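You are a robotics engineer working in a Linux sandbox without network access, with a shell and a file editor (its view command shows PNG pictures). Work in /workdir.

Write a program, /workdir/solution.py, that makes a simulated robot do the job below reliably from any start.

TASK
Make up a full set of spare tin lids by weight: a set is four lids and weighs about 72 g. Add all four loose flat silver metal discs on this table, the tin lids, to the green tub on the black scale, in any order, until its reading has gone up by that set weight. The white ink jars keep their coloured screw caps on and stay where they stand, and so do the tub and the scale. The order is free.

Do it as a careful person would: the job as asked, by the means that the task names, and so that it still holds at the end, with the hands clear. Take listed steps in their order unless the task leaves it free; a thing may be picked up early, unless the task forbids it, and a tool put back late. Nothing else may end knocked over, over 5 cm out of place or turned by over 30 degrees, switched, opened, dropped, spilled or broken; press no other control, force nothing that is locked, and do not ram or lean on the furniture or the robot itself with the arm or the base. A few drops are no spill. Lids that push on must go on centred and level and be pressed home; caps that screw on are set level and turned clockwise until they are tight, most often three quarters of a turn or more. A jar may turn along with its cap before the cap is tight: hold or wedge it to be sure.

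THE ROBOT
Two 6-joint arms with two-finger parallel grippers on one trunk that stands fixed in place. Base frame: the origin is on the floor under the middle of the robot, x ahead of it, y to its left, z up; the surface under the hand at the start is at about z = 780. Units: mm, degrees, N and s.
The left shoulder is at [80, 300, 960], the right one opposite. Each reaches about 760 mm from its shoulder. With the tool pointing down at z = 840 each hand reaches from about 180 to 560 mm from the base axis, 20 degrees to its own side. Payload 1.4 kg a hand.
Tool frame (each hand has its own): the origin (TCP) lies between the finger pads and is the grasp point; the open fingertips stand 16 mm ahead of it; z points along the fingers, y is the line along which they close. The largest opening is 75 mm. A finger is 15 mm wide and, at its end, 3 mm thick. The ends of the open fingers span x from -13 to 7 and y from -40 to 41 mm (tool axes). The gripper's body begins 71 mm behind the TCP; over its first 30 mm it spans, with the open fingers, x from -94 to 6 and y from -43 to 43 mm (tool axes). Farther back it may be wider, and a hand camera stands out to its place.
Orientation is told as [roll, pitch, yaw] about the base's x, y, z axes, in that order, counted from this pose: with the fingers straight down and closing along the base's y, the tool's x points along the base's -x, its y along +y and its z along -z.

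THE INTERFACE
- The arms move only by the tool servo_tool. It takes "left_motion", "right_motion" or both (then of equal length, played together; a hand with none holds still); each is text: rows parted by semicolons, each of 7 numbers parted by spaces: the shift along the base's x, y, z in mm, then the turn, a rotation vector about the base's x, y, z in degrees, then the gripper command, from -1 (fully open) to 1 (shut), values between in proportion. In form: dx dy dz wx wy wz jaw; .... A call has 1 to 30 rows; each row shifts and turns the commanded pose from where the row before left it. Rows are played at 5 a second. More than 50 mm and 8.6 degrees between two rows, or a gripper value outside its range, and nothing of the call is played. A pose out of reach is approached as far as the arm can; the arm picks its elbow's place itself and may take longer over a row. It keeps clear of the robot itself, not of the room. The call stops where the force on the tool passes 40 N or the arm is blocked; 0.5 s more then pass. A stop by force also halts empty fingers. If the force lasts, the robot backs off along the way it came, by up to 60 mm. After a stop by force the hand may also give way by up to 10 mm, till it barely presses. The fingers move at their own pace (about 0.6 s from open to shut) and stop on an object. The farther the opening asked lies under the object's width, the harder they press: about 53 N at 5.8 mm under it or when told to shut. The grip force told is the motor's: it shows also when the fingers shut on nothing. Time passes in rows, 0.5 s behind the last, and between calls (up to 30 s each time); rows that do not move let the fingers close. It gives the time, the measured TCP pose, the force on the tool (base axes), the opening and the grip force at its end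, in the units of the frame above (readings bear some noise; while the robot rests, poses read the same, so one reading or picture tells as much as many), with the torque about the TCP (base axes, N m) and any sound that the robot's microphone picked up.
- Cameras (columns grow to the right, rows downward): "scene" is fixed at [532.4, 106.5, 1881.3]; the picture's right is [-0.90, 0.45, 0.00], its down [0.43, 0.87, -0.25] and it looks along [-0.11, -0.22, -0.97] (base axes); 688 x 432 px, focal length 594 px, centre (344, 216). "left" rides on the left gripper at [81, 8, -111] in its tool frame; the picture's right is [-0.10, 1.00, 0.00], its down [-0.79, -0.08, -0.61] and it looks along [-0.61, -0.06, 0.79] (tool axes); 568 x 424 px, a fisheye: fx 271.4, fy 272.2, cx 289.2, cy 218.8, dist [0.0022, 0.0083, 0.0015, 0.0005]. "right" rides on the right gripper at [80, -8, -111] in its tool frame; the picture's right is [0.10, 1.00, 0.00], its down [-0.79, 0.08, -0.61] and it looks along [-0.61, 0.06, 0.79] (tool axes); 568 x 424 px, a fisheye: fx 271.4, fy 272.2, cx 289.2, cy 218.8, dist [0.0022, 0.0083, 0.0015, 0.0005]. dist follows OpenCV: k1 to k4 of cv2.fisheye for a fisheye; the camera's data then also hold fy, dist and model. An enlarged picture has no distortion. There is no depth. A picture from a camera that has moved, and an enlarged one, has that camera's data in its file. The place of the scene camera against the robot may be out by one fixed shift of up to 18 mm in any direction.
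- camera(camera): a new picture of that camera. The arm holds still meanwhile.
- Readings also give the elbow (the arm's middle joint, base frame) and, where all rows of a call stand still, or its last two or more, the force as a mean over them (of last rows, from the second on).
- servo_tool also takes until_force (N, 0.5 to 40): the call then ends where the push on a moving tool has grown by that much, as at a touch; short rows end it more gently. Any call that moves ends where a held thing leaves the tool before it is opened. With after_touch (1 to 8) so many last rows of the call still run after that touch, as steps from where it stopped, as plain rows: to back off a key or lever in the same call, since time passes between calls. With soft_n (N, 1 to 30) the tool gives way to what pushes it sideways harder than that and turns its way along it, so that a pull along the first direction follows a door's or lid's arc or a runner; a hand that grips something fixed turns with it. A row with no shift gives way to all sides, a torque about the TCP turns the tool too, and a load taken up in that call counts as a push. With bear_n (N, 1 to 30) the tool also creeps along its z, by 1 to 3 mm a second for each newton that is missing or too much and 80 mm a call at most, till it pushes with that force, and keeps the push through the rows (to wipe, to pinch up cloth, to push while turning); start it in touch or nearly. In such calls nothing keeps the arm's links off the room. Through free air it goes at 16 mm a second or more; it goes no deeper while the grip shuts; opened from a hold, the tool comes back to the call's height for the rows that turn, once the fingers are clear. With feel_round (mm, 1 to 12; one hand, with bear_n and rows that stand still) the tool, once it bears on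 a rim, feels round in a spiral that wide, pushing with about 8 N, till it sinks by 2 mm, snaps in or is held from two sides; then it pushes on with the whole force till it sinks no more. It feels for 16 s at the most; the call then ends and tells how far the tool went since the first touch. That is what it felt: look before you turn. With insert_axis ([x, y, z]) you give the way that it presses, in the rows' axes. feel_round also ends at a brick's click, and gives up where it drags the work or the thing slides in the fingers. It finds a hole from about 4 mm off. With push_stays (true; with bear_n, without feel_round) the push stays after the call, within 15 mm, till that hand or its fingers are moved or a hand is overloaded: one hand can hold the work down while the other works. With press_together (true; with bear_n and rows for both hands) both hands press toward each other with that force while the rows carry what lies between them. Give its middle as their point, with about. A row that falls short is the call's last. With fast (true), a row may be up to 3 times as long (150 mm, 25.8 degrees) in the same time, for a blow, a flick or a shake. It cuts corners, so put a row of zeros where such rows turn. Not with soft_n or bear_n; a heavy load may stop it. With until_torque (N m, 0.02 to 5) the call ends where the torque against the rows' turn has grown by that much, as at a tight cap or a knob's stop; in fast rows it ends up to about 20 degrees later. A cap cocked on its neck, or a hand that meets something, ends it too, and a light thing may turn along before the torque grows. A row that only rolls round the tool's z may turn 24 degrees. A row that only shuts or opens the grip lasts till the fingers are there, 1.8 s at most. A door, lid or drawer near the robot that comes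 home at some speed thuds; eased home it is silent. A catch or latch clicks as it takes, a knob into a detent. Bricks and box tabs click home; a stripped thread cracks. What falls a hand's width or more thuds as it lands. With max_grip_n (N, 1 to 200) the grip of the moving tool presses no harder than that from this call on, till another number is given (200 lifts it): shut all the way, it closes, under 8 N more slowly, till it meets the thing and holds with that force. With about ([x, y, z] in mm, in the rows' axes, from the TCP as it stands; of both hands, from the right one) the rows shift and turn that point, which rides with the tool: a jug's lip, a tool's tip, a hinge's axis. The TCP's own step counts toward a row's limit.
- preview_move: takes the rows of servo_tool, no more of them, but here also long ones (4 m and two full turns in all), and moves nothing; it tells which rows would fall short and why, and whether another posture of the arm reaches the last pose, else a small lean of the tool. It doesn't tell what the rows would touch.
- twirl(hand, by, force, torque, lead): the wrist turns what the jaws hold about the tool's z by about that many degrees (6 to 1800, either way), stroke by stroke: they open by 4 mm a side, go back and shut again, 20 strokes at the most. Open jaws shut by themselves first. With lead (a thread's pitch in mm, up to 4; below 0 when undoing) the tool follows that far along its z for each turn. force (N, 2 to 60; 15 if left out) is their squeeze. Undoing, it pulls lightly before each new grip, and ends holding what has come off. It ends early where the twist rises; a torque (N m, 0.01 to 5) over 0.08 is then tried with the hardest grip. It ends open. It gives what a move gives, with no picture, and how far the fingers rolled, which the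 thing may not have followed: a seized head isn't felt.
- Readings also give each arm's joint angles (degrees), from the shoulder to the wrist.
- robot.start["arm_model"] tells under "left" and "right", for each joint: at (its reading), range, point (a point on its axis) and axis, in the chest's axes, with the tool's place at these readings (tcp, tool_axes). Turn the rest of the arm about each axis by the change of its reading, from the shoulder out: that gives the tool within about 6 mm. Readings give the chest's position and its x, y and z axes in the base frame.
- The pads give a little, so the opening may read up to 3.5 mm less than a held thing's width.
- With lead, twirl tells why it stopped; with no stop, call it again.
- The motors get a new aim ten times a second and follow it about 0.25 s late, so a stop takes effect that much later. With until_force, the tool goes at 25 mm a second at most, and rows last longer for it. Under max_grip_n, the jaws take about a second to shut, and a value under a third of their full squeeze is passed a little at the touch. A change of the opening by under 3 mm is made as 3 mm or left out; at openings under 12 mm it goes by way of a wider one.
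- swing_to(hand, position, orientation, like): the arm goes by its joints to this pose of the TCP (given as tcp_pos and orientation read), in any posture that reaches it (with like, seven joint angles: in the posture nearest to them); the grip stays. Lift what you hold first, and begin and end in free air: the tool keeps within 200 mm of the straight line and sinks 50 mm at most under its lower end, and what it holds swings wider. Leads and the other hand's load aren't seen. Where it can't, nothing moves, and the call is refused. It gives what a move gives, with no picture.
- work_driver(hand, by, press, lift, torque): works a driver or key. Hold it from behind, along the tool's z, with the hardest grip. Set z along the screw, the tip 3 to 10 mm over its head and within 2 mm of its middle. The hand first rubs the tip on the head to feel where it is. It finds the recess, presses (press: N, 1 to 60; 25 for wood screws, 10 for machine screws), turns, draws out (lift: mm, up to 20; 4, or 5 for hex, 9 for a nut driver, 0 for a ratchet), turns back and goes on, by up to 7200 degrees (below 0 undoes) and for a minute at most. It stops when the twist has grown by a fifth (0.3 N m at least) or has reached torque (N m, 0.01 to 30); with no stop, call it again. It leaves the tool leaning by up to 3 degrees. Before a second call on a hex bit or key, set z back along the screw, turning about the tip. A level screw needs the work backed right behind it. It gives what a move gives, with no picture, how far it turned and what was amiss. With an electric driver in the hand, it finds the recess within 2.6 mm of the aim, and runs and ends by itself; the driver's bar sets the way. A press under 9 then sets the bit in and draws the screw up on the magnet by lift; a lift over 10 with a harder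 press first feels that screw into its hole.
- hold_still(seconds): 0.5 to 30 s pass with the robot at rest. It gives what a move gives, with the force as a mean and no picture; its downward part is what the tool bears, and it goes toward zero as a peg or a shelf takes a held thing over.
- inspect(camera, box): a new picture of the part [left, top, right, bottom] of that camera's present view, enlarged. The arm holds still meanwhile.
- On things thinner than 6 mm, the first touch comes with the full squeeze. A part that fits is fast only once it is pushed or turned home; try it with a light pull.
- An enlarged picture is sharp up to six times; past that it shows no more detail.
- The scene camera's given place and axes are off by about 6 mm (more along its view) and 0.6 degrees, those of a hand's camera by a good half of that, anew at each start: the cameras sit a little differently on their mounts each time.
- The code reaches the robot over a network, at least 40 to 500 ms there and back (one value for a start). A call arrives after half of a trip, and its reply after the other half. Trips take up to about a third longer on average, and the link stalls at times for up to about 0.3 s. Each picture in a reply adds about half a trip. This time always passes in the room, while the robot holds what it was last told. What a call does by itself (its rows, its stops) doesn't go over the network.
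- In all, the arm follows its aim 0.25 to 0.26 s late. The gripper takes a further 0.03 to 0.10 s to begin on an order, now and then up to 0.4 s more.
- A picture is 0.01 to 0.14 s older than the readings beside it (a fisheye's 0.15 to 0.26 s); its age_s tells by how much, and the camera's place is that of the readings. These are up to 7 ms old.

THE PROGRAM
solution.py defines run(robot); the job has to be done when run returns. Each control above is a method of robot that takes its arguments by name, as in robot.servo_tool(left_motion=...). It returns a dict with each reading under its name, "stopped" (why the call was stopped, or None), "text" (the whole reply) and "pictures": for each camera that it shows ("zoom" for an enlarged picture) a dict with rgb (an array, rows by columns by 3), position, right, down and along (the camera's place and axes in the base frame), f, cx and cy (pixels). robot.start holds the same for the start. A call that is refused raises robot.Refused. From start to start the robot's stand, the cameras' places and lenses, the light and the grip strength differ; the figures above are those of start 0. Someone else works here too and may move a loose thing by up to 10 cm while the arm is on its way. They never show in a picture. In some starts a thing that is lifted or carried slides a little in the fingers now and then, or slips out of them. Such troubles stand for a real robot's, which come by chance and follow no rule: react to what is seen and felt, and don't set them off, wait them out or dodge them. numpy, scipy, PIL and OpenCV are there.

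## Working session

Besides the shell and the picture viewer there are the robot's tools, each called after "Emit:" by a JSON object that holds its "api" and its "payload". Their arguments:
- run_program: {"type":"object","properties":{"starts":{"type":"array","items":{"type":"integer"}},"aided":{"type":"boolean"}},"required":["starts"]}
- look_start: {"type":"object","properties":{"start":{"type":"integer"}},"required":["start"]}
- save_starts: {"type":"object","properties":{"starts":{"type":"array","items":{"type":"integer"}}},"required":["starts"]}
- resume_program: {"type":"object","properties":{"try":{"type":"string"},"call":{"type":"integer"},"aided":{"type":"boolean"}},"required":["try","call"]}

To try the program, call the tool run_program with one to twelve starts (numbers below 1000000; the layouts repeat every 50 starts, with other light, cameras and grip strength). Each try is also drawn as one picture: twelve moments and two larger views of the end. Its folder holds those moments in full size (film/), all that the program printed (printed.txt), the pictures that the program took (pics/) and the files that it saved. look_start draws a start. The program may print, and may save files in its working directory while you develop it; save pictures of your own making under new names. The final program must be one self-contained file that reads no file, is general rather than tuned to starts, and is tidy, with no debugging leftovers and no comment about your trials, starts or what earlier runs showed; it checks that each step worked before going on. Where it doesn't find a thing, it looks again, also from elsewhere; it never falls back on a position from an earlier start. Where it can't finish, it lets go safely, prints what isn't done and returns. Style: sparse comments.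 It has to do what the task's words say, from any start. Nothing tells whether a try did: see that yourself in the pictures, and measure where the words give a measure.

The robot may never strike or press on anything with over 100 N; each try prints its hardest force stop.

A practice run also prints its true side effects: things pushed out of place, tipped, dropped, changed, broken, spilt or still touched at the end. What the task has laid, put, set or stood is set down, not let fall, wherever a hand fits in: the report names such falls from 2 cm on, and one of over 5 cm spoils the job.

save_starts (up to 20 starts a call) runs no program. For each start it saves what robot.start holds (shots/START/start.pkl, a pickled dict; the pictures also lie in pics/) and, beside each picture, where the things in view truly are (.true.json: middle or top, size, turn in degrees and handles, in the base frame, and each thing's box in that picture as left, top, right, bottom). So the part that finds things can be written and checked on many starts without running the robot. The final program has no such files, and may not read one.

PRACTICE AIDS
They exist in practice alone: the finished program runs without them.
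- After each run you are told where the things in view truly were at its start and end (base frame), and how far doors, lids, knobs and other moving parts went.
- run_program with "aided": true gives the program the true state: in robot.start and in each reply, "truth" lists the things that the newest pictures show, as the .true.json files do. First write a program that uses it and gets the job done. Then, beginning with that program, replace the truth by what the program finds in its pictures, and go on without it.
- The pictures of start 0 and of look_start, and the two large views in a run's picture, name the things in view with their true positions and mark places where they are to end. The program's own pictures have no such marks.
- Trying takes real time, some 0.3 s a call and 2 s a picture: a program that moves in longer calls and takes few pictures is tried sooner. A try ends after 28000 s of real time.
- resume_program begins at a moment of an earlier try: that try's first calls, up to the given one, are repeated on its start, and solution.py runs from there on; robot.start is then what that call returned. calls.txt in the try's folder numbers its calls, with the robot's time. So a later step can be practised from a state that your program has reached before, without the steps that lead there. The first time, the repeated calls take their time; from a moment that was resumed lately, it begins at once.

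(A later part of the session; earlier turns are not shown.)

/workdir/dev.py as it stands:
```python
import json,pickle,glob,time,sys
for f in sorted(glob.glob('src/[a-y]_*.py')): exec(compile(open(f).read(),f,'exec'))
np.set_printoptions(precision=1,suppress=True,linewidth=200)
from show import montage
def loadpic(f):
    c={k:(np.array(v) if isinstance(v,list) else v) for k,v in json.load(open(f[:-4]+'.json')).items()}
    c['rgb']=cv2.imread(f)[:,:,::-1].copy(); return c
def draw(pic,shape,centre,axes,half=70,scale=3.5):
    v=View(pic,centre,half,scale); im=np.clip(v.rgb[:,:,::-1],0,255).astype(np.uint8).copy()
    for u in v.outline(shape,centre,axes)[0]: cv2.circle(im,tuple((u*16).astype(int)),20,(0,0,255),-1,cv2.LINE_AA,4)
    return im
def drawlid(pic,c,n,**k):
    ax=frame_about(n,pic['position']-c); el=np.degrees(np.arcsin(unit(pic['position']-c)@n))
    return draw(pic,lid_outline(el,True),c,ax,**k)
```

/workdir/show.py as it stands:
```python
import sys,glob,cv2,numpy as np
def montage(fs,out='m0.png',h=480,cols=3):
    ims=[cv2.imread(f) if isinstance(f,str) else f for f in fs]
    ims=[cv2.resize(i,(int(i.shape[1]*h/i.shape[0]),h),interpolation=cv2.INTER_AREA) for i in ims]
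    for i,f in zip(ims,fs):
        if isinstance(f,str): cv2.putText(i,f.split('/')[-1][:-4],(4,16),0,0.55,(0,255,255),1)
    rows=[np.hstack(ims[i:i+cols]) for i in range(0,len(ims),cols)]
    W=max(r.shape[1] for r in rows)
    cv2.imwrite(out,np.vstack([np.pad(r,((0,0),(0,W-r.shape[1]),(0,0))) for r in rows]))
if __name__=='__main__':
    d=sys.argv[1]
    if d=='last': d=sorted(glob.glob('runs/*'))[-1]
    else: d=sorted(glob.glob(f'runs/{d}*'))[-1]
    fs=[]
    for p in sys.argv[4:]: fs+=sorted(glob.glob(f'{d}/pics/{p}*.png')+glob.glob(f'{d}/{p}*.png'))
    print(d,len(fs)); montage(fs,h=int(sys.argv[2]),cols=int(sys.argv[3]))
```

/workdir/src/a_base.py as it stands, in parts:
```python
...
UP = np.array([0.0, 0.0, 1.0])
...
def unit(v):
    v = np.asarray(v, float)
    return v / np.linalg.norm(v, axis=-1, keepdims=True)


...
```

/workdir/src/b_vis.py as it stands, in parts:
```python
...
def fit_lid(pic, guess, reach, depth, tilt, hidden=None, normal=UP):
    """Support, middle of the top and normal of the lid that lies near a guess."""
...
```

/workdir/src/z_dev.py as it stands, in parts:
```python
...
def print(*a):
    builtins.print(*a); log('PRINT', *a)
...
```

Emit:
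{"api": "run_program", "payload": {"starts": [7,8,9,10,11,12,13,14,35,30], "aided": true}}

```text
start 7: the program ran to its end; ended at 199 s after 149 calls; force stops 0; side effects: none; picture: runs/014_start7/film.png
truly, at the start (base frame, mm): tin lid middle [440.0, 200.0, 892.0], turned -90.0 degrees; green tub middle [568.0, 0.0, 853.0], turned -90.0 degrees; tin lid middle [440.0, -200.0, 892.0], turned -90.0 degrees; tin lid middle [590.0, 150.0, 892.0], turned -90.0 degrees; tin lid middle [590.0, -200.0, 892.0], turned -90.0 degrees; lid middle [440.0, 200.0, 878.0], turned -90.0 degrees; lid middle [440.0, -200.0, 878.0], turned -90.0 degrees; blue ink jar middle [440.0, -200.0, 831.0], turned -90.0 degrees; red ink jar middle [440.0, 200.0, 831.0], turned -90.0 degrees; lid middle [590.0, -200.0, 878.0], turned -90.0 degrees; green ink jar middle [590.0, -200.0, 831.0], turned -90.0 degrees; red ink pot middle [615.0, 385.0, 828.0], turned -10.0 degrees; lid middle [590.0, 150.0, 878.0], turned -90.0 degrees; yellow ink jar middle [590.0, 150.0, 831.0], turned -90.0 degrees; ink scale tare button middle [464.0, -55.0, 799.0], slid to -0.0 (shut 0.0, open 2.0); black rag middle [634.0, 500.0, 789.0], its own corners [[565.0, 448.0, 780.0], [700.0, 442.0, 780.0], [706.0, 566.0, 780.0], [552.0, 564.0, 784.0]], 74% lying open
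truly, at the end (base frame, mm): green tub middle [570.0, 1.0, 853.0], turned -90.0 degrees; tin lid middle [576.0, -2.0, 818.0], turned -84.0 degrees; tin lid middle [571.0, 2.0, 840.0], turned -70.0 degrees; lid middle [440.0, -200.0, 878.0], turned -90.0 degrees; lid middle [440.0, 200.0, 878.0], turned -90.0 degrees; blue ink jar middle [440.0, -200.0, 831.0], turned -90.0 degrees; red ink jar middle [440.0, 200.0, 831.0], turned -90.0 degrees
truly, parts that move: ink scale tare button slides from 0 (shut) to 2 (open) mm: -0 at the start, -0 to -0 on the way, -0 at the end

start 8: the program ran to its end; ended at 186 s after 129 calls; force stops 0; side effects: none; picture: runs/014_start8/film.png
truly, at the start (base frame, mm): tin lid middle [490.0, 150.0, 892.0], turned -90.0 degrees; green tub middle [618.0, -50.0, 853.0], turned -90.0 degrees; tin lid middle [490.0, -250.0, 892.0], turned -90.0 degrees; tin lid middle [640.0, 100.0, 892.0], turned -90.0 degrees; tin lid middle [640.0, -250.0, 892.0], turned -90.0 degrees; lid middle [490.0, -250.0, 878.0], turned -90.0 degrees; blue ink jar middle [490.0, -250.0, 831.0], turned -90.0 degrees; lid middle [490.0, 150.0, 878.0], turned -90.0 degrees; red ink jar middle [490.0, 150.0, 831.0], turned -90.0 degrees; ink scale tare button middle [514.0, -105.0, 799.0], slid to -0.0 (shut 0.0, open 2.0); lid middle [640.0, -250.0, 878.0], turned -90.0 degrees; green ink jar middle [640.0, -250.0, 831.0], turned -90.0 degrees; red ink pot middle [665.0, 335.0, 828.0], turned -10.0 degrees; lid middle [640.0, 100.0, 878.0], turned -90.0 degrees; yellow ink jar middle [640.0, 100.0, 831.0], turned -90.0 degrees; ink scale middle [600.0, -50.0, 789.0], turned -90.0 degrees
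truly, at the end (base frame, mm): tin lid middle [623.0, -55.0, 818.0], turned -121.0 degrees; green tub middle [618.0, -51.0, 853.0], turned -90.0 degrees; tin lid middle [619.0, -46.0, 840.0], turned -74.0 degrees; tin lid middle [625.0, -50.0, 829.0], turned -97.0 degrees; lid middle [490.0, -250.0, 878.0], turned -90.0 degrees; blue ink jar middle [490.0, -250.0, 831.0], turned -90.0 degrees
truly, parts that move: ink scale tare button slides from 0 (shut) to 2 (open) mm: -0 at the start, -0 to -0 on the way, -0 at the end

start 9: the program ran to its end; ended at 220 s after 149 calls; force stops 0; side effects: none; picture: runs/014_start9/film.png
truly, at the start (base frame, mm): tin lid middle [440.0, 150.0, 892.0], turned -90.0 degrees; green tub middle [568.0, -50.0, 853.0], turned -90.0 degrees; tin lid middle [440.0, -250.0, 892.0], turned -90.0 degrees; tin lid middle [590.0, 100.0, 892.0], turned -90.0 degrees; tin lid middle [590.0, -250.0, 892.0], turned -90.0 degrees; lid middle [440.0, -250.0, 878.0], turned -90.0 degrees; lid middle [440.0, 150.0, 878.0], turned -90.0 degrees; blue ink jar middle [440.0, -250.0, 831.0], turned -90.0 degrees; red ink jar middle [440.0, 150.0, 831.0], turned -90.0 degrees; red ink pot middle [615.0, 335.0, 828.0], turned -10.0 degrees; ink scale tare button middle [464.0, -105.0, 799.0], slid to -0.0 (shut 0.0, open 2.0); lid middle [590.0, 100.0, 878.0], turned -90.0 degrees; yellow ink jar middle [590.0, 100.0, 831.0], turned -90.0 degrees; lid middle [590.0, -250.0, 878.0], turned -90.0 degrees; green ink jar middle [590.0, -250.0, 831.0], turned -90.0 degrees; black rag middle [634.0, 450.0, 789.0], its own corners [[565.0, 398.0, 780.0], [700.0, 392.0, 780.0], [706.0, 516.0, 780.0], [552.0, 514.0, 784.0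]], 74% lying open
truly, at the end (base frame, mm): green tub middle [569.0, -50.0, 853.0], turned -90.0 degrees; tin lid middle [569.0, -52.0, 818.0], turned -84.0 degrees; tin lid middle [573.0, -48.0, 840.0], turned -74.0 degrees; tin lid middle [570.0, -47.0, 829.0], turned -104.0 degrees; lid middle [440.0, -250.0, 878.0], turned -90.0 degrees; blue ink jar middle [440.0, -250.0, 831.0], turned -90.0 degrees
truly, parts that move: ink scale tare button slides from 0 (shut) to 2 (open) mm: -0 at the start, -0 to -0 on the way, -0 at the end

start 10: the program ran to its end; ended at 141 s after 66 calls; force stops 0; side effects: none; picture: runs/014_start10/film.png
truly, at the start (base frame, mm): tin lid middle [490.0, 100.0, 892.0], turned -90.0 degrees; green tub middle [618.0, -100.0, 853.0], turned -90.0 degrees; tin lid middle [490.0, -300.0, 892.0], turned -90.0 degrees; tin lid middle [640.0, 50.0, 892.0], turned -90.0 degrees; tin lid middle [640.0, -300.0, 892.0], turned -90.0 degrees; lid middle [490.0, -300.0, 878.0], turned -90.0 degrees; blue ink jar middle [490.0, -300.0, 831.0], turned -90.0 degrees; ink scale tare button middle [514.0, -155.0, 799.0], slid to -0.0 (shut 0.0, open 2.0); lid middle [490.0, 100.0, 878.0], turned -90.0 degrees; red ink jar middle [490.0, 100.0, 831.0], turned -90.0 degrees; lid middle [640.0, -300.0, 878.0], turned -90.0 degrees; green ink jar middle [640.0, -300.0, 831.0], turned -90.0 degrees; red ink pot middle [665.0, 285.0, 828.0], turned -10.0 degrees; ink scale middle [600.0, -100.0, 789.0], turned -90.0 degrees; black rag middle [684.0, 400.0, 789.0], its own corners [[615.0, 348.0, 780.0], [750.0, 342.0, 780.0], [756.0, 466.0, 780.0], [602.0, 464.0, 784.0]], 74% lying open; lid middle [640.0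, 50.0, 878.0], turned -90.0 degrees
truly, at the end (base frame, mm): tin lid middle [490.0, 100.0, 892.0], turned -90.0 degrees; green tub middle [619.0, -100.0, 853.0], turned -90.0 degrees; tin lid middle [619.0, -96.0, 807.0], turned -85.0 degrees; tin lid middle [640.0, 50.0, 892.0], turned -90.0 degrees; tin lid middle [640.0, -300.0, 892.0], turned -90.0 degrees; lid middle [490.0, -300.0, 878.0], turned -90.0 degrees; blue ink jar middle [490.0, -300.0, 831.0], turned -90.0 degrees
truly, parts that move: ink scale tare button slides from 0 (shut) to 2 (open) mm: -0 at the start, -0 to -0 on the way, -0 at the end
the lid is not where it was
the lid is not where it was
the lid is not where it was
the lid is not where it was
the lid is not where it was
the lid is not where it was

start 11: the program ran to its end; ended at 190 s after 129 calls; force stops 0; side effects: none; picture: runs/014_start11/film.png
truly, at the start (base frame, mm): tin lid middle [440.0, 100.0, 892.0], turned -90.0 degrees; green tub middle [568.0, -100.0, 853.0], turned -90.0 degrees; tin lid middle [440.0, -300.0, 892.0], turned -90.0 degrees; tin lid middle [590.0, 50.0, 892.0], turned -90.0 degrees; tin lid middle [590.0, -300.0, 892.0], turned -90.0 degrees; lid middle [440.0, -300.0, 878.0], turned -90.0 degrees; blue ink jar middle [440.0, -300.0, 831.0], turned -90.0 degrees; lid middle [440.0, 100.0, 878.0], turned -90.0 degrees; red ink jar middle [440.0, 100.0, 831.0], turned -90.0 degrees; red ink pot middle [615.0, 285.0, 828.0], turned -10.0 degrees; ink scale tare button middle [464.0, -155.0, 799.0], slid to -0.0 (shut 0.0, open 2.0); black rag middle [634.0, 400.0, 789.0], its own corners [[565.0, 348.0, 780.0], [700.0, 342.0, 780.0], [706.0, 466.0, 780.0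], [552.0, 464.0, 784.0]], 74% lying open; lid middle [590.0, -300.0, 878.0], turned -90.0 degrees; green ink jar middle [590.0, -300.0, 831.0], turned -90.0 degrees; lid middle [590.0, 50.0, 878.0], turned -90.0 degrees; yellow ink jar middle [590.0, 50.0, 831.0], turned -90.0 degrees
truly, at the end (base frame, mm): tin lid middle [567.0, -100.0, 807.0], turned -124.0 degrees; green tub middle [570.0, -100.0, 853.0], turned -90.0 degrees; tin lid middle [576.0, -96.0, 818.0], turned -24.0 degrees; tin lid middle [573.0, -101.0, 829.0], turned -80.0 degrees; tin lid middle [576.0, -97.0, 840.0], turned -101.0 degrees; lid middle [440.0, -300.0, 878.0], turned -90.0 degrees; blue ink jar middle [440.0, -300.0, 831.0], turned -90.0 degrees; lid middle [590.0, -300.0, 878.0], turned -90.0 degrees
truly, parts that move: ink scale tare button slides from 0 (shut) to 2 (open) mm: -0 at the start, -0 to -0 on the way, -0 at the end

start 12: the program ran to its end; ended at 198 s after 141 calls; force stops 0; side effects: none; picture: runs/014_start12/film.png
truly, at the start (base frame, mm): tin lid middle [440.0, 200.0, 892.0], turned -90.0 degrees; green tub middle [568.0, 0.0, 853.0], turned -90.0 degrees; tin lid middle [440.0, -200.0, 892.0], turned -90.0 degrees; tin lid middle [590.0, 150.0, 892.0], turned -90.0 degrees; tin lid middle [590.0, -200.0, 892.0], turned -90.0 degrees; lid middle [440.0, 200.0, 878.0], turned -90.0 degrees; lid middle [440.0, -200.0, 878.0], turned -90.0 degrees; red ink jar middle [440.0, 200.0, 831.0], turned -90.0 degrees; blue ink jar middle [440.0, -200.0, 831.0], turned -90.0 degrees; lid middle [590.0, -200.0, 878.0], turned -90.0 degrees; green ink jar middle [590.0, -200.0, 831.0], turned -90.0 degrees; red ink pot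 middle [615.0, 385.0, 828.0], turned -10.0 degrees; lid middle [590.0, 150.0, 878.0], turned -90.0 degrees; yellow ink jar middle [590.0, 150.0, 831.0], turned -90.0 degrees; ink scale tare button middle [464.0, -55.0, 799.0], slid to -0.0 (shut 0.0, open 2.0); black rag middle [634.0, 500.0, 789.0], its own corners [[565.0, 448.0, 780.0], [700.0, 442.0, 780.0], [706.0, 566.0, 780.0], [552.0, 564.0, 784.0]], 74% lying open
truly, at the end (base frame, mm): green tub middle [578.0, -7.0, 853.0], turned -91.0 degrees; tin lid middle [586.0, -7.0, 818.0], turned -81.0 degrees; tin lid middle [571.0, -3.0, 840.0], turned -70.0 degrees; tin lid middle [580.0, -5.0, 829.0], turned -98.0 degrees; lid middle [440.0, -200.0, 878.0], turned -90.0 degrees; lid middle [440.0, 200.0, 878.0], turned -90.0 degrees; blue ink jar middle [440.0, -200.0, 831.0], turned -90.0 degrees; red ink jar middle [440.0, 200.0, 831.0], turned -90.0 degrees; red ink pot middle [615.0, 385.0, 828.0], turned -10.0 degrees
truly, parts that move: ink scale tare button slides from 0 (shut) to 2 (open) mm: -0 at the start, -0 to -0 on the way, -0 at the end
the right hand did not get to its place
the left hand did not get to its place
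the right hand did not get to its place
the left hand did not get to its place
no lid is in sight and reach
no lid is in sight and reach
no lid is in sight and reach

start 13: the program ran to its end; ended at 187 s after 138 calls; force stops 0; side effects: none; picture: runs/014_start13/film.png
truly, at the start (base frame, mm): tin lid middle [490.0, 150.0, 892.0], turned -90.0 degrees; green tub middle [618.0, -50.0, 853.0], turned -90.0 degrees; tin lid middle [490.0, -250.0, 892.0], turned -90.0 degrees; tin lid middle [640.0, 100.0, 892.0], turned -90.0 degrees; tin lid middle [640.0, -250.0, 892.0], turned -90.0 degrees; lid middle [490.0, -250.0, 878.0], turned -90.0 degrees; blue ink jar middle [490.0, -250.0, 831.0], turned -90.0 degrees; lid middle [490.0, 150.0, 878.0], turned -90.0 degrees; red ink jar middle [490.0, 150.0, 831.0], turned -90.0 degrees; ink scale tare button middle [514.0, -105.0, 799.0], slid to -0.0 (shut 0.0, open 2.0); lid middle [640.0, -250.0, 878.0], turned -90.0 degrees; green ink jar middle [640.0, -250.0, 831.0], turned -90.0 degrees; red ink pot middle [665.0, 335.0, 828.0], turned -10.0 degrees; lid middle [640.0, 100.0, 878.0], turned -90.0 degrees; yellow ink jar middle [640.0, 100.0, 831.0], turned -90.0 degrees; ink scale middle [600.0, -50.0, 789.0], turned -90.0 degrees
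truly, at the end (base frame, mm): tin lid middle [621.0, -45.0, 818.0], turned -128.0 degrees; green tub middle [618.0, -51.0, 853.0], turned -91.0 degrees; tin lid middle [621.0, -50.0, 840.0], turned -72.0 degrees; tin lid middle [624.0, -51.0, 829.0], turned -98.0 degrees; lid middle [490.0, -250.0, 878.0], turned -90.0 degrees; blue ink jar middle [490.0, -250.0, 831.0], turned -90.0 degrees
truly, parts that move: ink scale tare button slides from 0 (shut) to 2 (open) mm: -0 at the start, -0 to -0 on the way, -0 at the end

start 14: the program ran to its end; ended at 184 s after 127 calls; force stops 0; side effects: none; picture: runs/014_start14/film.png
truly, at the start (base frame, mm): tin lid middle [440.0, 150.0, 892.0], turned -90.0 degrees; green tub middle [568.0, -50.0, 853.0], turned -90.0 degrees; tin lid middle [440.0, -250.0, 892.0], turned -90.0 degrees; tin lid middle [590.0, 100.0, 892.0], turned -90.0 degrees; tin lid middle [590.0, -250.0, 892.0], turned -90.0 degrees; lid middle [440.0, -250.0, 878.0], turned -90.0 degrees; lid middle [440.0, 150.0, 878.0], turned -90.0 degrees; blue ink jar middle [440.0, -250.0, 831.0], turned -90.0 degrees; red ink jar middle [440.0, 150.0, 831.0], turned -90.0 degrees; red ink pot middle [615.0, 335.0, 828.0], turned -10.0 degrees; ink scale tare button middle [464.0, -105.0, 799.0], slid to -0.0 (shut 0.0, open 2.0); lid middle [590.0, 100.0, 878.0], turned -90.0 degrees; yellow ink jar middle [590.0, 100.0, 831.0], turned -90.0 degrees; lid middle [590.0, -250.0, 878.0], turned -90.0 degrees; black rag middle [634.0, 450.0, 789.0], its own corners [[565.0, 398.0, 780.0], [700.0, 392.0, 780.0], [706.0, 516.0, 780.0], [552.0, 514.0, 784.0]], 74% lying open; green ink jar middle [590.0, -250.0, 831.0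], turned -90.0 degrees
truly, at the end (base frame, mm): tin lid middle [572.0, -44.0, 807.0], turned -132.0 degrees; green tub middle [568.0, -49.0, 853.0], turned -90.0 degrees; tin lid middle [570.0, -45.0, 818.0], turned -47.0 degrees; tin lid middle [565.0, -52.0, 840.0], turned -74.0 degrees; tin lid middle [561.0, -48.0, 829.0], turned -107.0 degrees; lid middle [440.0, -250.0, 878.0], turned -90.0 degrees; blue ink jar middle [440.0, -250.0, 831.0], turned -90.0 degrees
truly, parts that move: ink scale tare button slides from 0 (shut) to 2 (open) mm: -0 at the start, -0 to -0 on the way, -0 at the end

start 35: the program ran to its end; ended at 227 s after 145 calls; force stops 0; side effects: none; picture: runs/014_start35/film.png
truly, at the start (base frame, mm): tin lid middle [390.0, 100.0, 892.0], turned -90.0 degrees; green tub middle [518.0, -100.0, 853.0], turned -90.0 degrees; tin lid middle [390.0, -300.0, 892.0], turned -90.0 degrees; tin lid middle [540.0, 50.0, 892.0], turned -90.0 degrees; tin lid middle [540.0, -300.0, 892.0], turned -90.0 degrees; lid middle [390.0, -300.0, 878.0], turned -90.0 degrees; blue ink jar middle [390.0, -300.0, 831.0], turned -90.0 degrees; red ink pot middle [565.0, 285.0, 828.0], turned -10.0 degrees; ink scale tare button middle [414.0, -155.0, 799.0], slid to -0.0 (shut 0.0, open 2.0); lid middle [390.0, 100.0, 878.0], turned -90.0 degrees; red ink jar middle [390.0, 100.0, 831.0], turned -90.0 degrees; lid middle [540.0, -300.0, 878.0], turned -90.0 degrees; black rag middle [584.0, 400.0, 789.0], its own corners [[515.0, 348.0, 780.0], [650.0, 342.0, 780.0], [656.0, 466.0, 780.0], [502.0, 464.0, 784.0]], 74% lying open; green ink jar middle [540.0, -300.0, 831.0], turned -90.0 degrees; lid middle [540.0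, 50.0, 878.0], turned -90.0 degrees; green ink pot middle [675.0, 300.0, 828.0], turned -50.0 degrees
truly, at the end (base frame, mm): tin lid middle [514.0, -104.0, 807.0], turned -130.0 degrees; green tub middle [518.0, -101.0, 853.0], turned -90.0 degrees; tin lid middle [518.0, -100.0, 829.0], turned -81.0 degrees; tin lid middle [523.0, -102.0, 818.0], turned -80.0 degrees; tin lid middle [525.0, -102.0, 840.0], turned -98.0 degrees; lid middle [390.0, -300.0, 878.0], turned -90.0 degrees; blue ink jar middle [390.0, -300.0, 831.0], turned -90.0 degrees; lid middle [540.0, -300.0, 878.0], turned -90.0 degrees; green ink jar middle [540.0, -300.0, 831.0], turned -90.0 degrees; black rag middle [584.0, 400.0, 789.0], its own corners [[515.0, 348.0, 780.0], [650.0, 342.0, 780.0], [656.0, 466.0, 780.0], [502.0, 464.0, 784.0]], 74% lying open
truly, parts that move: ink scale tare button slides from 0 (shut) to 2 (open) mm: -0 at the start, -0 to -0 on the way, -0 at the end

start 30: the program ran to its end; ended at 184 s after 130 calls; force stops 0; side effects: none; picture: runs/014_start30/film.png
truly, at the start (base frame, mm): tin lid middle [490.0, 150.0, 892.0], turned -90.0 degrees; green tub middle [618.0, -50.0, 853.0], turned -90.0 degrees; tin lid middle [490.0, -250.0, 892.0], turned -90.0 degrees; tin lid middle [640.0, 100.0, 892.0], turned -90.0 degrees; tin lid middle [640.0, -250.0, 892.0], turned -90.0 degrees; lid middle [490.0, -250.0, 878.0], turned -90.0 degrees; blue ink jar middle [490.0, -250.0, 831.0], turned -90.0 degrees; lid middle [490.0, 150.0, 878.0], turned -90.0 degrees; red ink jar middle [490.0, 150.0, 831.0], turned -90.0 degrees; ink scale tare button middle [514.0, -105.0, 799.0], slid to -0.0 (shut 0.0, open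 2.0); lid middle [640.0, -250.0, 878.0], turned -90.0 degrees; green ink jar middle [640.0, -250.0, 831.0], turned -90.0 degrees; red ink pot middle [665.0, 335.0, 828.0], turned -10.0 degrees; lid middle [640.0, 100.0, 878.0], turned -90.0 degrees; yellow ink jar middle [640.0, 100.0, 831.0], turned -90.0 degrees; ink scale middle [600.0, -50.0, 789.0], turned -90.0 degrees
truly, at the end (base frame, mm): green tub middle [619.0, -49.0, 853.0], turned -90.0 degrees; tin lid middle [621.0, -52.0, 807.0], turned -40.0 degrees; tin lid middle [623.0, -52.0, 840.0], turned -74.0 degrees; tin lid middle [618.0, -46.0, 829.0], turned -105.0 degrees; lid middle [490.0, -250.0, 878.0], turned -90.0 degrees; blue ink jar middle [490.0, -250.0, 831.0], turned -90.0 degrees
truly, parts that move: ink scale tare button slides from 0 (shut) to 2 (open) mm: -0 at the start, -0 to -0 on the way, -0 at the end
```

```bash
cd /workdir && grep -E "fit_|>> pick|PRINT" runs/014_start10/log.txt | cut -c1-150 | head -40; echo; grep -B14 -A3 "PRINT" runs/014_start12/log.txt | cut -c1-150 | head -70
```

```text
    fit_fingers -> (0.64, [-0.   1.  -6.9])
    fit_fingers -> (0.70, [-3.2 -1.9  5.1])
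>> pick (right, Thing(lid, [ 492. -272.  897.], 50), Grip(13.70, 22, 90))
    fit_lid -> (0.29, [ 495.5 -298.5  900.4], n[-3.3 -2.6])
PRINT the lid is not where it was
>> pick (right, Thing(lid, [ 492. -272.  897.], 50), Grip(13.70, 22, 90))
    fit_lid -> (0.38, [ 485.7 -292.1  910. ], n[-3.3 -4.2])
PRINT the lid is not where it was
>> pick (right, Thing(lid, [ 492. -272.  897.], 50), Grip(13.70, 22, 90))
    fit_lid -> (0.34, [ 488.3 -297.5  907.9], n[-5.9  5.1])
PRINT the lid is not where it was
>> pick (right, Thing(lid, [ 492. -272.  897.], 50), Grip(13.70, 22, 90))
    fit_lid -> (0.32, [ 499.4 -294.9  899.3], n[-8.2 -3.2])
PRINT the lid is not where it was
>> pick (right, Thing(lid, [ 492. -272.  897.], 50), Grip(13.70, 22, 90))
    fit_lid -> (0.32, [ 496.4 -294.2  901.3], n[-7.4 -4.1])
PRINT the lid is not where it was
>> pick (right, Thing(lid, [ 492. -272.  897.], 50), Grip(13.70, 22, 90))
    fit_lid -> (0.32, [ 491.7 -298.2  903.7], n[-2.9 -1.1])
PRINT the lid is not where it was
>> pick (right, Thing(lid, [ 492. -272.  897.], 50), Grip(13.70, 22, 90))
    fit_lid -> (0.38, [ 486.2 -292.9  907.4], n[-0.6 -3.8])
    fit_lid -> (0.63, [ 477.5 -297.7  911.3], n[-2.  -3.1])
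    fit_lid -> (0.63, [ 477.1 -299.5  911. ], n[-2.1 -2.9])
    fit_tub -> (0.75, [618.4 -89.7 918.8], n[-0.4 -4.7])
    fit_tub -> (0.68, [622.2 -99.9 914.4], n[-1.3 -4.9])

        T tin lid (573.0, -4.0, 901.0) 62
    settled [0.5 1.1 2.6] [-0.1 -0.2  0.1]
  [35] camera right pic 12
    fit_tub -> (0.79, [567.2  10.1 921.8], n[-2.9 -2.2])
  [36] t46.6 right [545.7   7.2 916.2] gap 10.0 F [3.1 1.1 0.3] q [ 31.  41.  70.  37. 100.  91.] 
        T tin lid (577.0, 2.0, 855.0) 60
  [37] t47.6 right [544.8   7.4 916.2] gap 10.0 F [-2.1 -2.3 -1.4] q [ 31.  41.  70.  37. 100.  91.] 
        T tin lid (576.0, 3.0, 855.0) 60
    settled [-1.  -0.5 -4.9] [-0.7  0.6 -0.1]
  [38] t48.8 right [549.   10.2 919. ] gap 10.0 F [-3.3 -0.8 -0.9] q [ 31.  41.  70.  36. 100.  91.] 
        T tin lid (582.0, 6.0, 858.0) 59
  [39] t50.0 right [551.1  11.2 917.1] gap 10.0 F [ 0.1 -0.6  1.7] q [ 31.  42.  71.  34. 100.  91.] 
        T tin lid (584.0, 8.0, 857.0) 58
    settled [2.  1.4 7. ] [ 0.4 -1.1 -0.3]
PRINT the right hand did not get to its place
>> clear (right)
  [40] t51.0 right [551.   11.4 917. ] gap 17.1 F [-1.1  0.   1.4] q [ 31.  42.  71.  34. 100.  91.] 
        T tin lid (564.0, 3.0, 807.0) 0
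--
    settled [0.1 0.5 1.7] [-0.3 -0.4 -0.2]
  [69] camera left pic 20
    fit_tub -> (0.73, [569.4  -1.  914. ], n[-0.5  1.7])
  [70] t97.2 left [556.9  16.8 913.2] gap 9.9 F [-1.4 -0.2  1.2] q [ 31.  42.  69.  38.  79. -90.] 
        T tin lid (578.0, -7.0, 860.0) 56
    settled [ 0.3 -0.1 -0.5] [-0.3 -0.4 -0.1]
  [71] t98.4 left [561.3  13.6 909. ] gap 9.9 F [-4.   2.4  1.6] q [ 31.  43.  69.  37.  79. -90.] 
        T tin lid (570.0, -1.0, 807.0) 0
        T green tub (573.0, -3.0, 853.0) 0
        T tin lid (584.0, -10.0, 857.0) 55
  [72] t99.4 left [563.7  12.5 908.1] gap 9.9 F [-2.2  1.6  3. ] q [ 31.  43.  69.  36.  79. -90.] 
        T tin lid (574.0, -2.0, 807.0) 0
        T tin lid (587.0, -12.0, 857.0) 54
    settled [ 4.  -2.2  5.4] [-1.1 -1.6 -0.2]
PRINT the left hand did not get to its place
>> clear (left)
  [73] t100.6 left [561.3  13.6 901. ] gap 16.9 F [-1.2  0.5  0.8] q [ 31.  43.  70.  36.  79. -90.] 
        T tin lid (586.0, -13.0, 852.0) 46
--
    settled [-0.4  0.  -1.6] [ 0.5 -0.8 -0.3]
  [98] camera right pic 28
    fit_tub -> (0.77, [569.4   9.5 922.2], n[-3.  -2.1])
  [99] t142.3 right [549.9   6.8 928.6] gap 10.1 F [ 0.6 -0.3  2. ] q [ 31.  40.  70.  36. 100.  91.] 
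        T tin lid (574.0, 1.0, 807.0) 0
        T green tub (572.0, 1.0, 853.0) 0
        T tin lid (576.0, -2.0, 818.0) 0
        T tin lid (582.0, 3.0, 870.0) 59
  [100] t143.3 right [553.2   9.9 927.3] gap 10.0 F [2.4 0.4 2.9] q [ 31.  40.  71.  34. 100.  91.] 
        T tin lid (575.0, 2.0, 807.0) 0
        T green tub (574.0, 1.0, 853.0) 0
        T tin lid (581.0, 2.0, 818.0) 0
        T tin lid (586.0, 6.0, 869.0) 58
    settled [5.5 2.9 6. ] [ 1.4 -2.1 -0.3]
PRINT the right hand did not get to its place
>> clear (right)
  [101] t144.9 right [553.2   8.9 927.8] gap 17.1 F [-3.1 -1.9 -1. ] q [ 31.  40.  71.  34. 100.  91.] 
        T green tub (574.0, 2.0, 853.0) 0
--
    fit_tub -> (0.73, [570.7  -3.1 914.1], n[-0.4  1.2])
  [130] t185.2 left [554.   -4.2 928.4] gap 10.0 F [-5.5  2.8  1.6] q [30. 42. 68. 38. 99. 90.] 
        T tin lid (588.0, -7.0, 807.0) 0
        T green tub (587.0, -7.0, 853.0) 0
        T tin lid (594.0, -7.0, 818.0) 0
        T tin lid (586.0, -8.0, 879.0) 57
        T tin lid (588.0, -5.0, 829.0) 0
  [131] t186.3 left [560.7  -7.9 925.6] gap 10.0 F [0.6 0.5 3.9] q [30. 41. 70. 33. 99. 90.] 
        T tin lid (598.0, -13.0, 807.0) 0
        T green tub (597.0, -14.0, 853.0) 0
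        T tin lid (604.0, -14.0, 818.0) 0
        T tin lid (595.0, -13.0, 878.0) 54
        T tin lid (598.0, -12.0, 829.0) 0
```

```bash
cd /workdir && for d in runs/014*; do echo $d $(grep -E "fit_fingers" $d/log.txt | sed 's/.*-> (//; s/,.*//' | tr '\n' ' ') '|' $(grep -E "fit_lid" $d/log.txt | sed 's/.*-> (//; s/,.*//' | tr '\n' ' ') '|' $(grep -E "fit_tub" $d/log.txt | sed 's/.*-> (//; s/,.*//' | tr '\n' ' ') $(grep cpu $d/log.txt); done
```

```text
runs/014_start10 0.64 0.70 | 0.29 0.38 0.34 0.32 0.32 0.32 0.38 0.63 0.63 | 0.75 0.68 cpu 9.029184505
runs/014_start11 0.72 0.65 | 0.63 0.71 0.69 0.58 0.69 0.65 0.63 0.68 0.64 0.64 0.69 0.68 | 0.74 0.73 0.79 0.77 0.73 0.75 0.76 0.72 cpu 6.653004833
runs/014_start12 0.69 0.50 0.48 0.46 | 0.67 0.70 0.68 0.58 0.61 0.54 0.63 0.66 0.64 0.57 0.59 0.59 | 0.73 0.79 0.74 0.73 0.77 0.77 0.74 0.73 cpu 8.291680123999999
runs/014_start13 0.63 0.66 | 0.56 0.69 0.67 0.60 0.69 0.65 0.63 0.66 0.64 0.66 0.67 0.71 | 0.76 0.77 0.73 0.75 0.73 0.70 0.70 0.76 cpu 6.634672114
runs/014_start14 0.63 0.73 | 0.59 0.70 0.68 0.59 0.67 0.68 0.58 0.64 0.61 0.65 0.68 0.66 | 0.75 0.67 0.79 0.75 0.74 0.68 0.75 0.72 cpu 6.462367186
runs/014_start30 0.63 0.69 | 0.55 0.66 0.65 0.49 0.68 0.67 0.49 0.63 0.61 0.63 0.64 0.66 | 0.76 0.73 0.65 0.73 0.75 0.66 0.71 0.72 cpu 6.783667738
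runs/014_start35 0.66 0.77 | 0.56 0.67 0.64 0.66 0.70 0.66 0.59 0.72 0.65 0.49 0.61 0.61 | 0.70 0.67 0.78 0.76 0.72 0.74 0.67 0.70 cpu 6.938695198
runs/014_start7 0.63 0.65 | 0.63 0.75 0.72 0.62 0.69 0.65 0.63 0.70 0.65 0.65 0.67 0.67 | 0.78 0.73 0.77 0.75 0.75 0.74 0.73 0.73 cpu 6.9726166030000005
runs/014_start8 0.61 0.62 | 0.60 0.68 0.64 0.60 0.68 0.67 0.59 0.65 0.63 0.52 0.63 0.65 | 0.77 0.72 0.74 0.74 0.68 0.72 0.67 0.73 cpu 6.653308849
runs/014_start9 0.63 0.76 | 0.65 0.73 0.71 0.62 0.68 0.62 0.66 0.66 0.65 0.64 0.66 0.66 | 0.76 0.69 0.78 0.76 0.74 0.69 0.69 0.71 cpu 6.846852493
```

```bash
cd /workdir && ls runs/014_start10/pics | grep png | tr '\n' ' '; python3 - <<'EOF'
import os; os.chdir('/workdir')
from dev import *
fs=sorted(glob.glob('runs/014_start10/pics/*_right.png'))
f12=sorted(glob.glob('runs/014_start12/pics/*_left.png'))
montage([fs[2],fs[3],fs[9],f12[1],f12[2],sorted(glob.glob('runs/014_start10/pics/*_scene.png'))[1]],h=400,cols=3)
EOF
```

```text
000_left.png 000_right.png 000_scene.png 004_right.png 008_left.png 009_scene.png 010_zoom.png 013_right.png 016_scene.png 017_zoom.png 020_right.png 023_scene.png 024_zoom.png 027_right.png 030_scene.png 031_zoom.png 034_right.png 037_scene.png 038_zoom.png 041_right.png 044_scene.png 045_zoom.png 048_right.png 051_scene.png 052_zoom.png 055_right.png 057_right.png 059_right.png 068_right.png 071_right.png 075_right.png 085_right.png 
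```

View /workdir/m0.png

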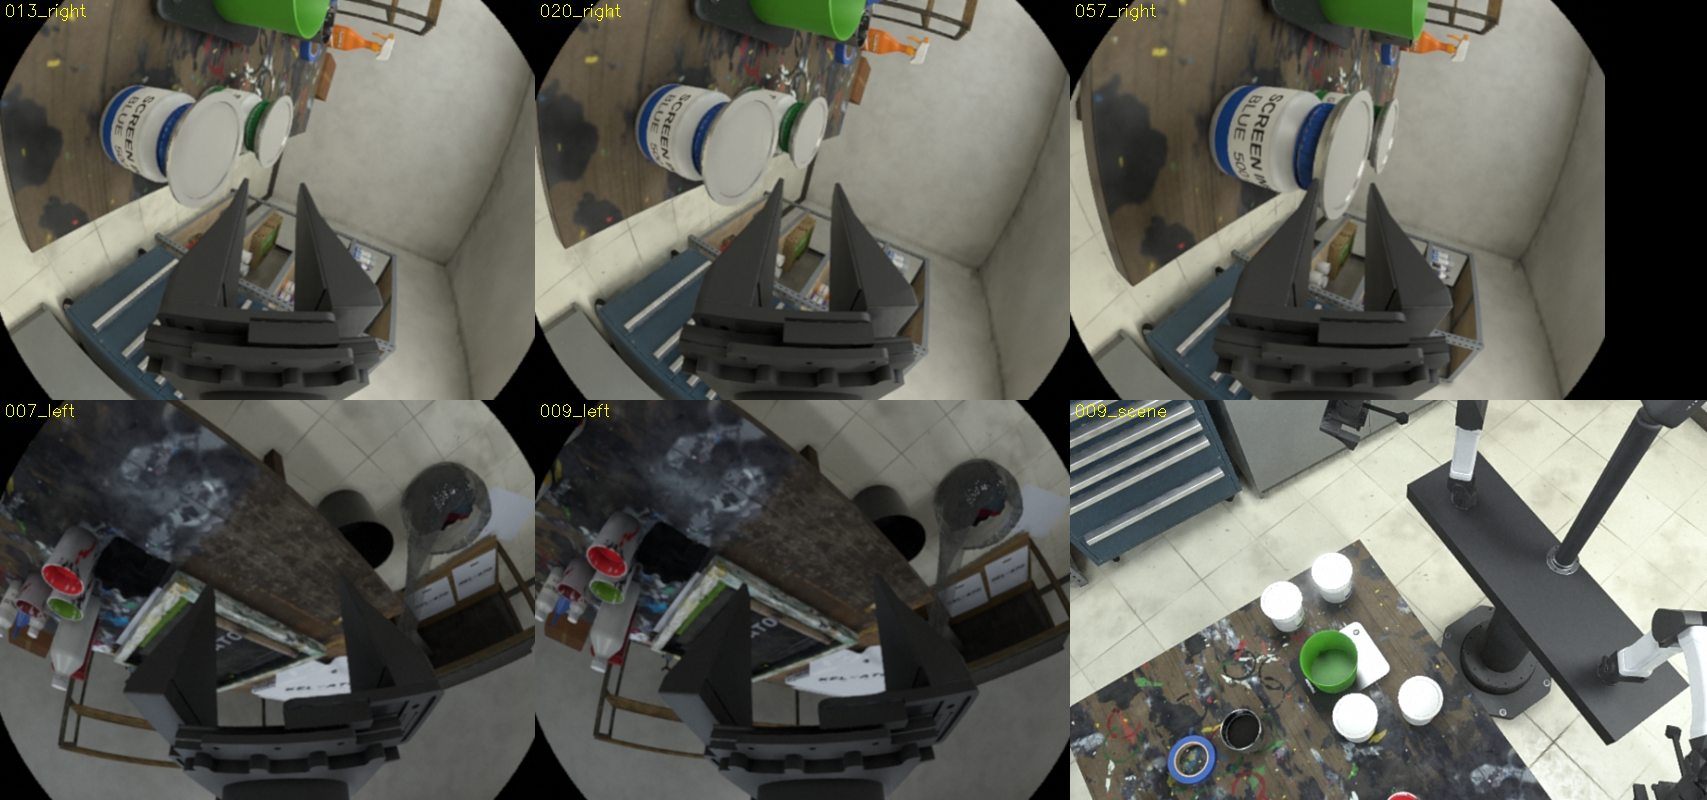

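```bash
cd /workdir && cat > t10.py <<'EOF'
from dev import *
fs=sorted(glob.glob('runs/014_start10/pics/*_right.png'))
ims=[]
for f in fs[2:5]:
    pic=loadpic(f)
    for g,r,d,t,n in (([492,-272,897],45,35,7,UP),([477,-299,911],8,8,3,unit([-.036,-.05,1]))):
        s,c,n=fit_lid(pic,np.array(g,float),r,d,t,normal=n); print(s,c,np.degrees(n[:2])); ims.append(drawlid(pic,c,n))
montage(ims,h=420,cols=4)
EOF
python3 t10.py
```

```text
0.2843036374168812 [ 477.8 -298.6  914.9] [-2.4  3.6]
0.5024188611056922 [ 475.9 -292.8  916. ] [-2.  -3.3]
0.33610550326610167 [ 484.3 -298.2  908.6] [-2.1 -1.1]
0.42392622565538446 [ 477.1 -292.4  915.7] [-2.5 -4.7]
0.3109699943473592 [ 479.4 -298.8  914.4] [-5.4  6.8]
0.3561042480117072 [ 479.5 -291.2  913.6] [-3.  -7.1]
```

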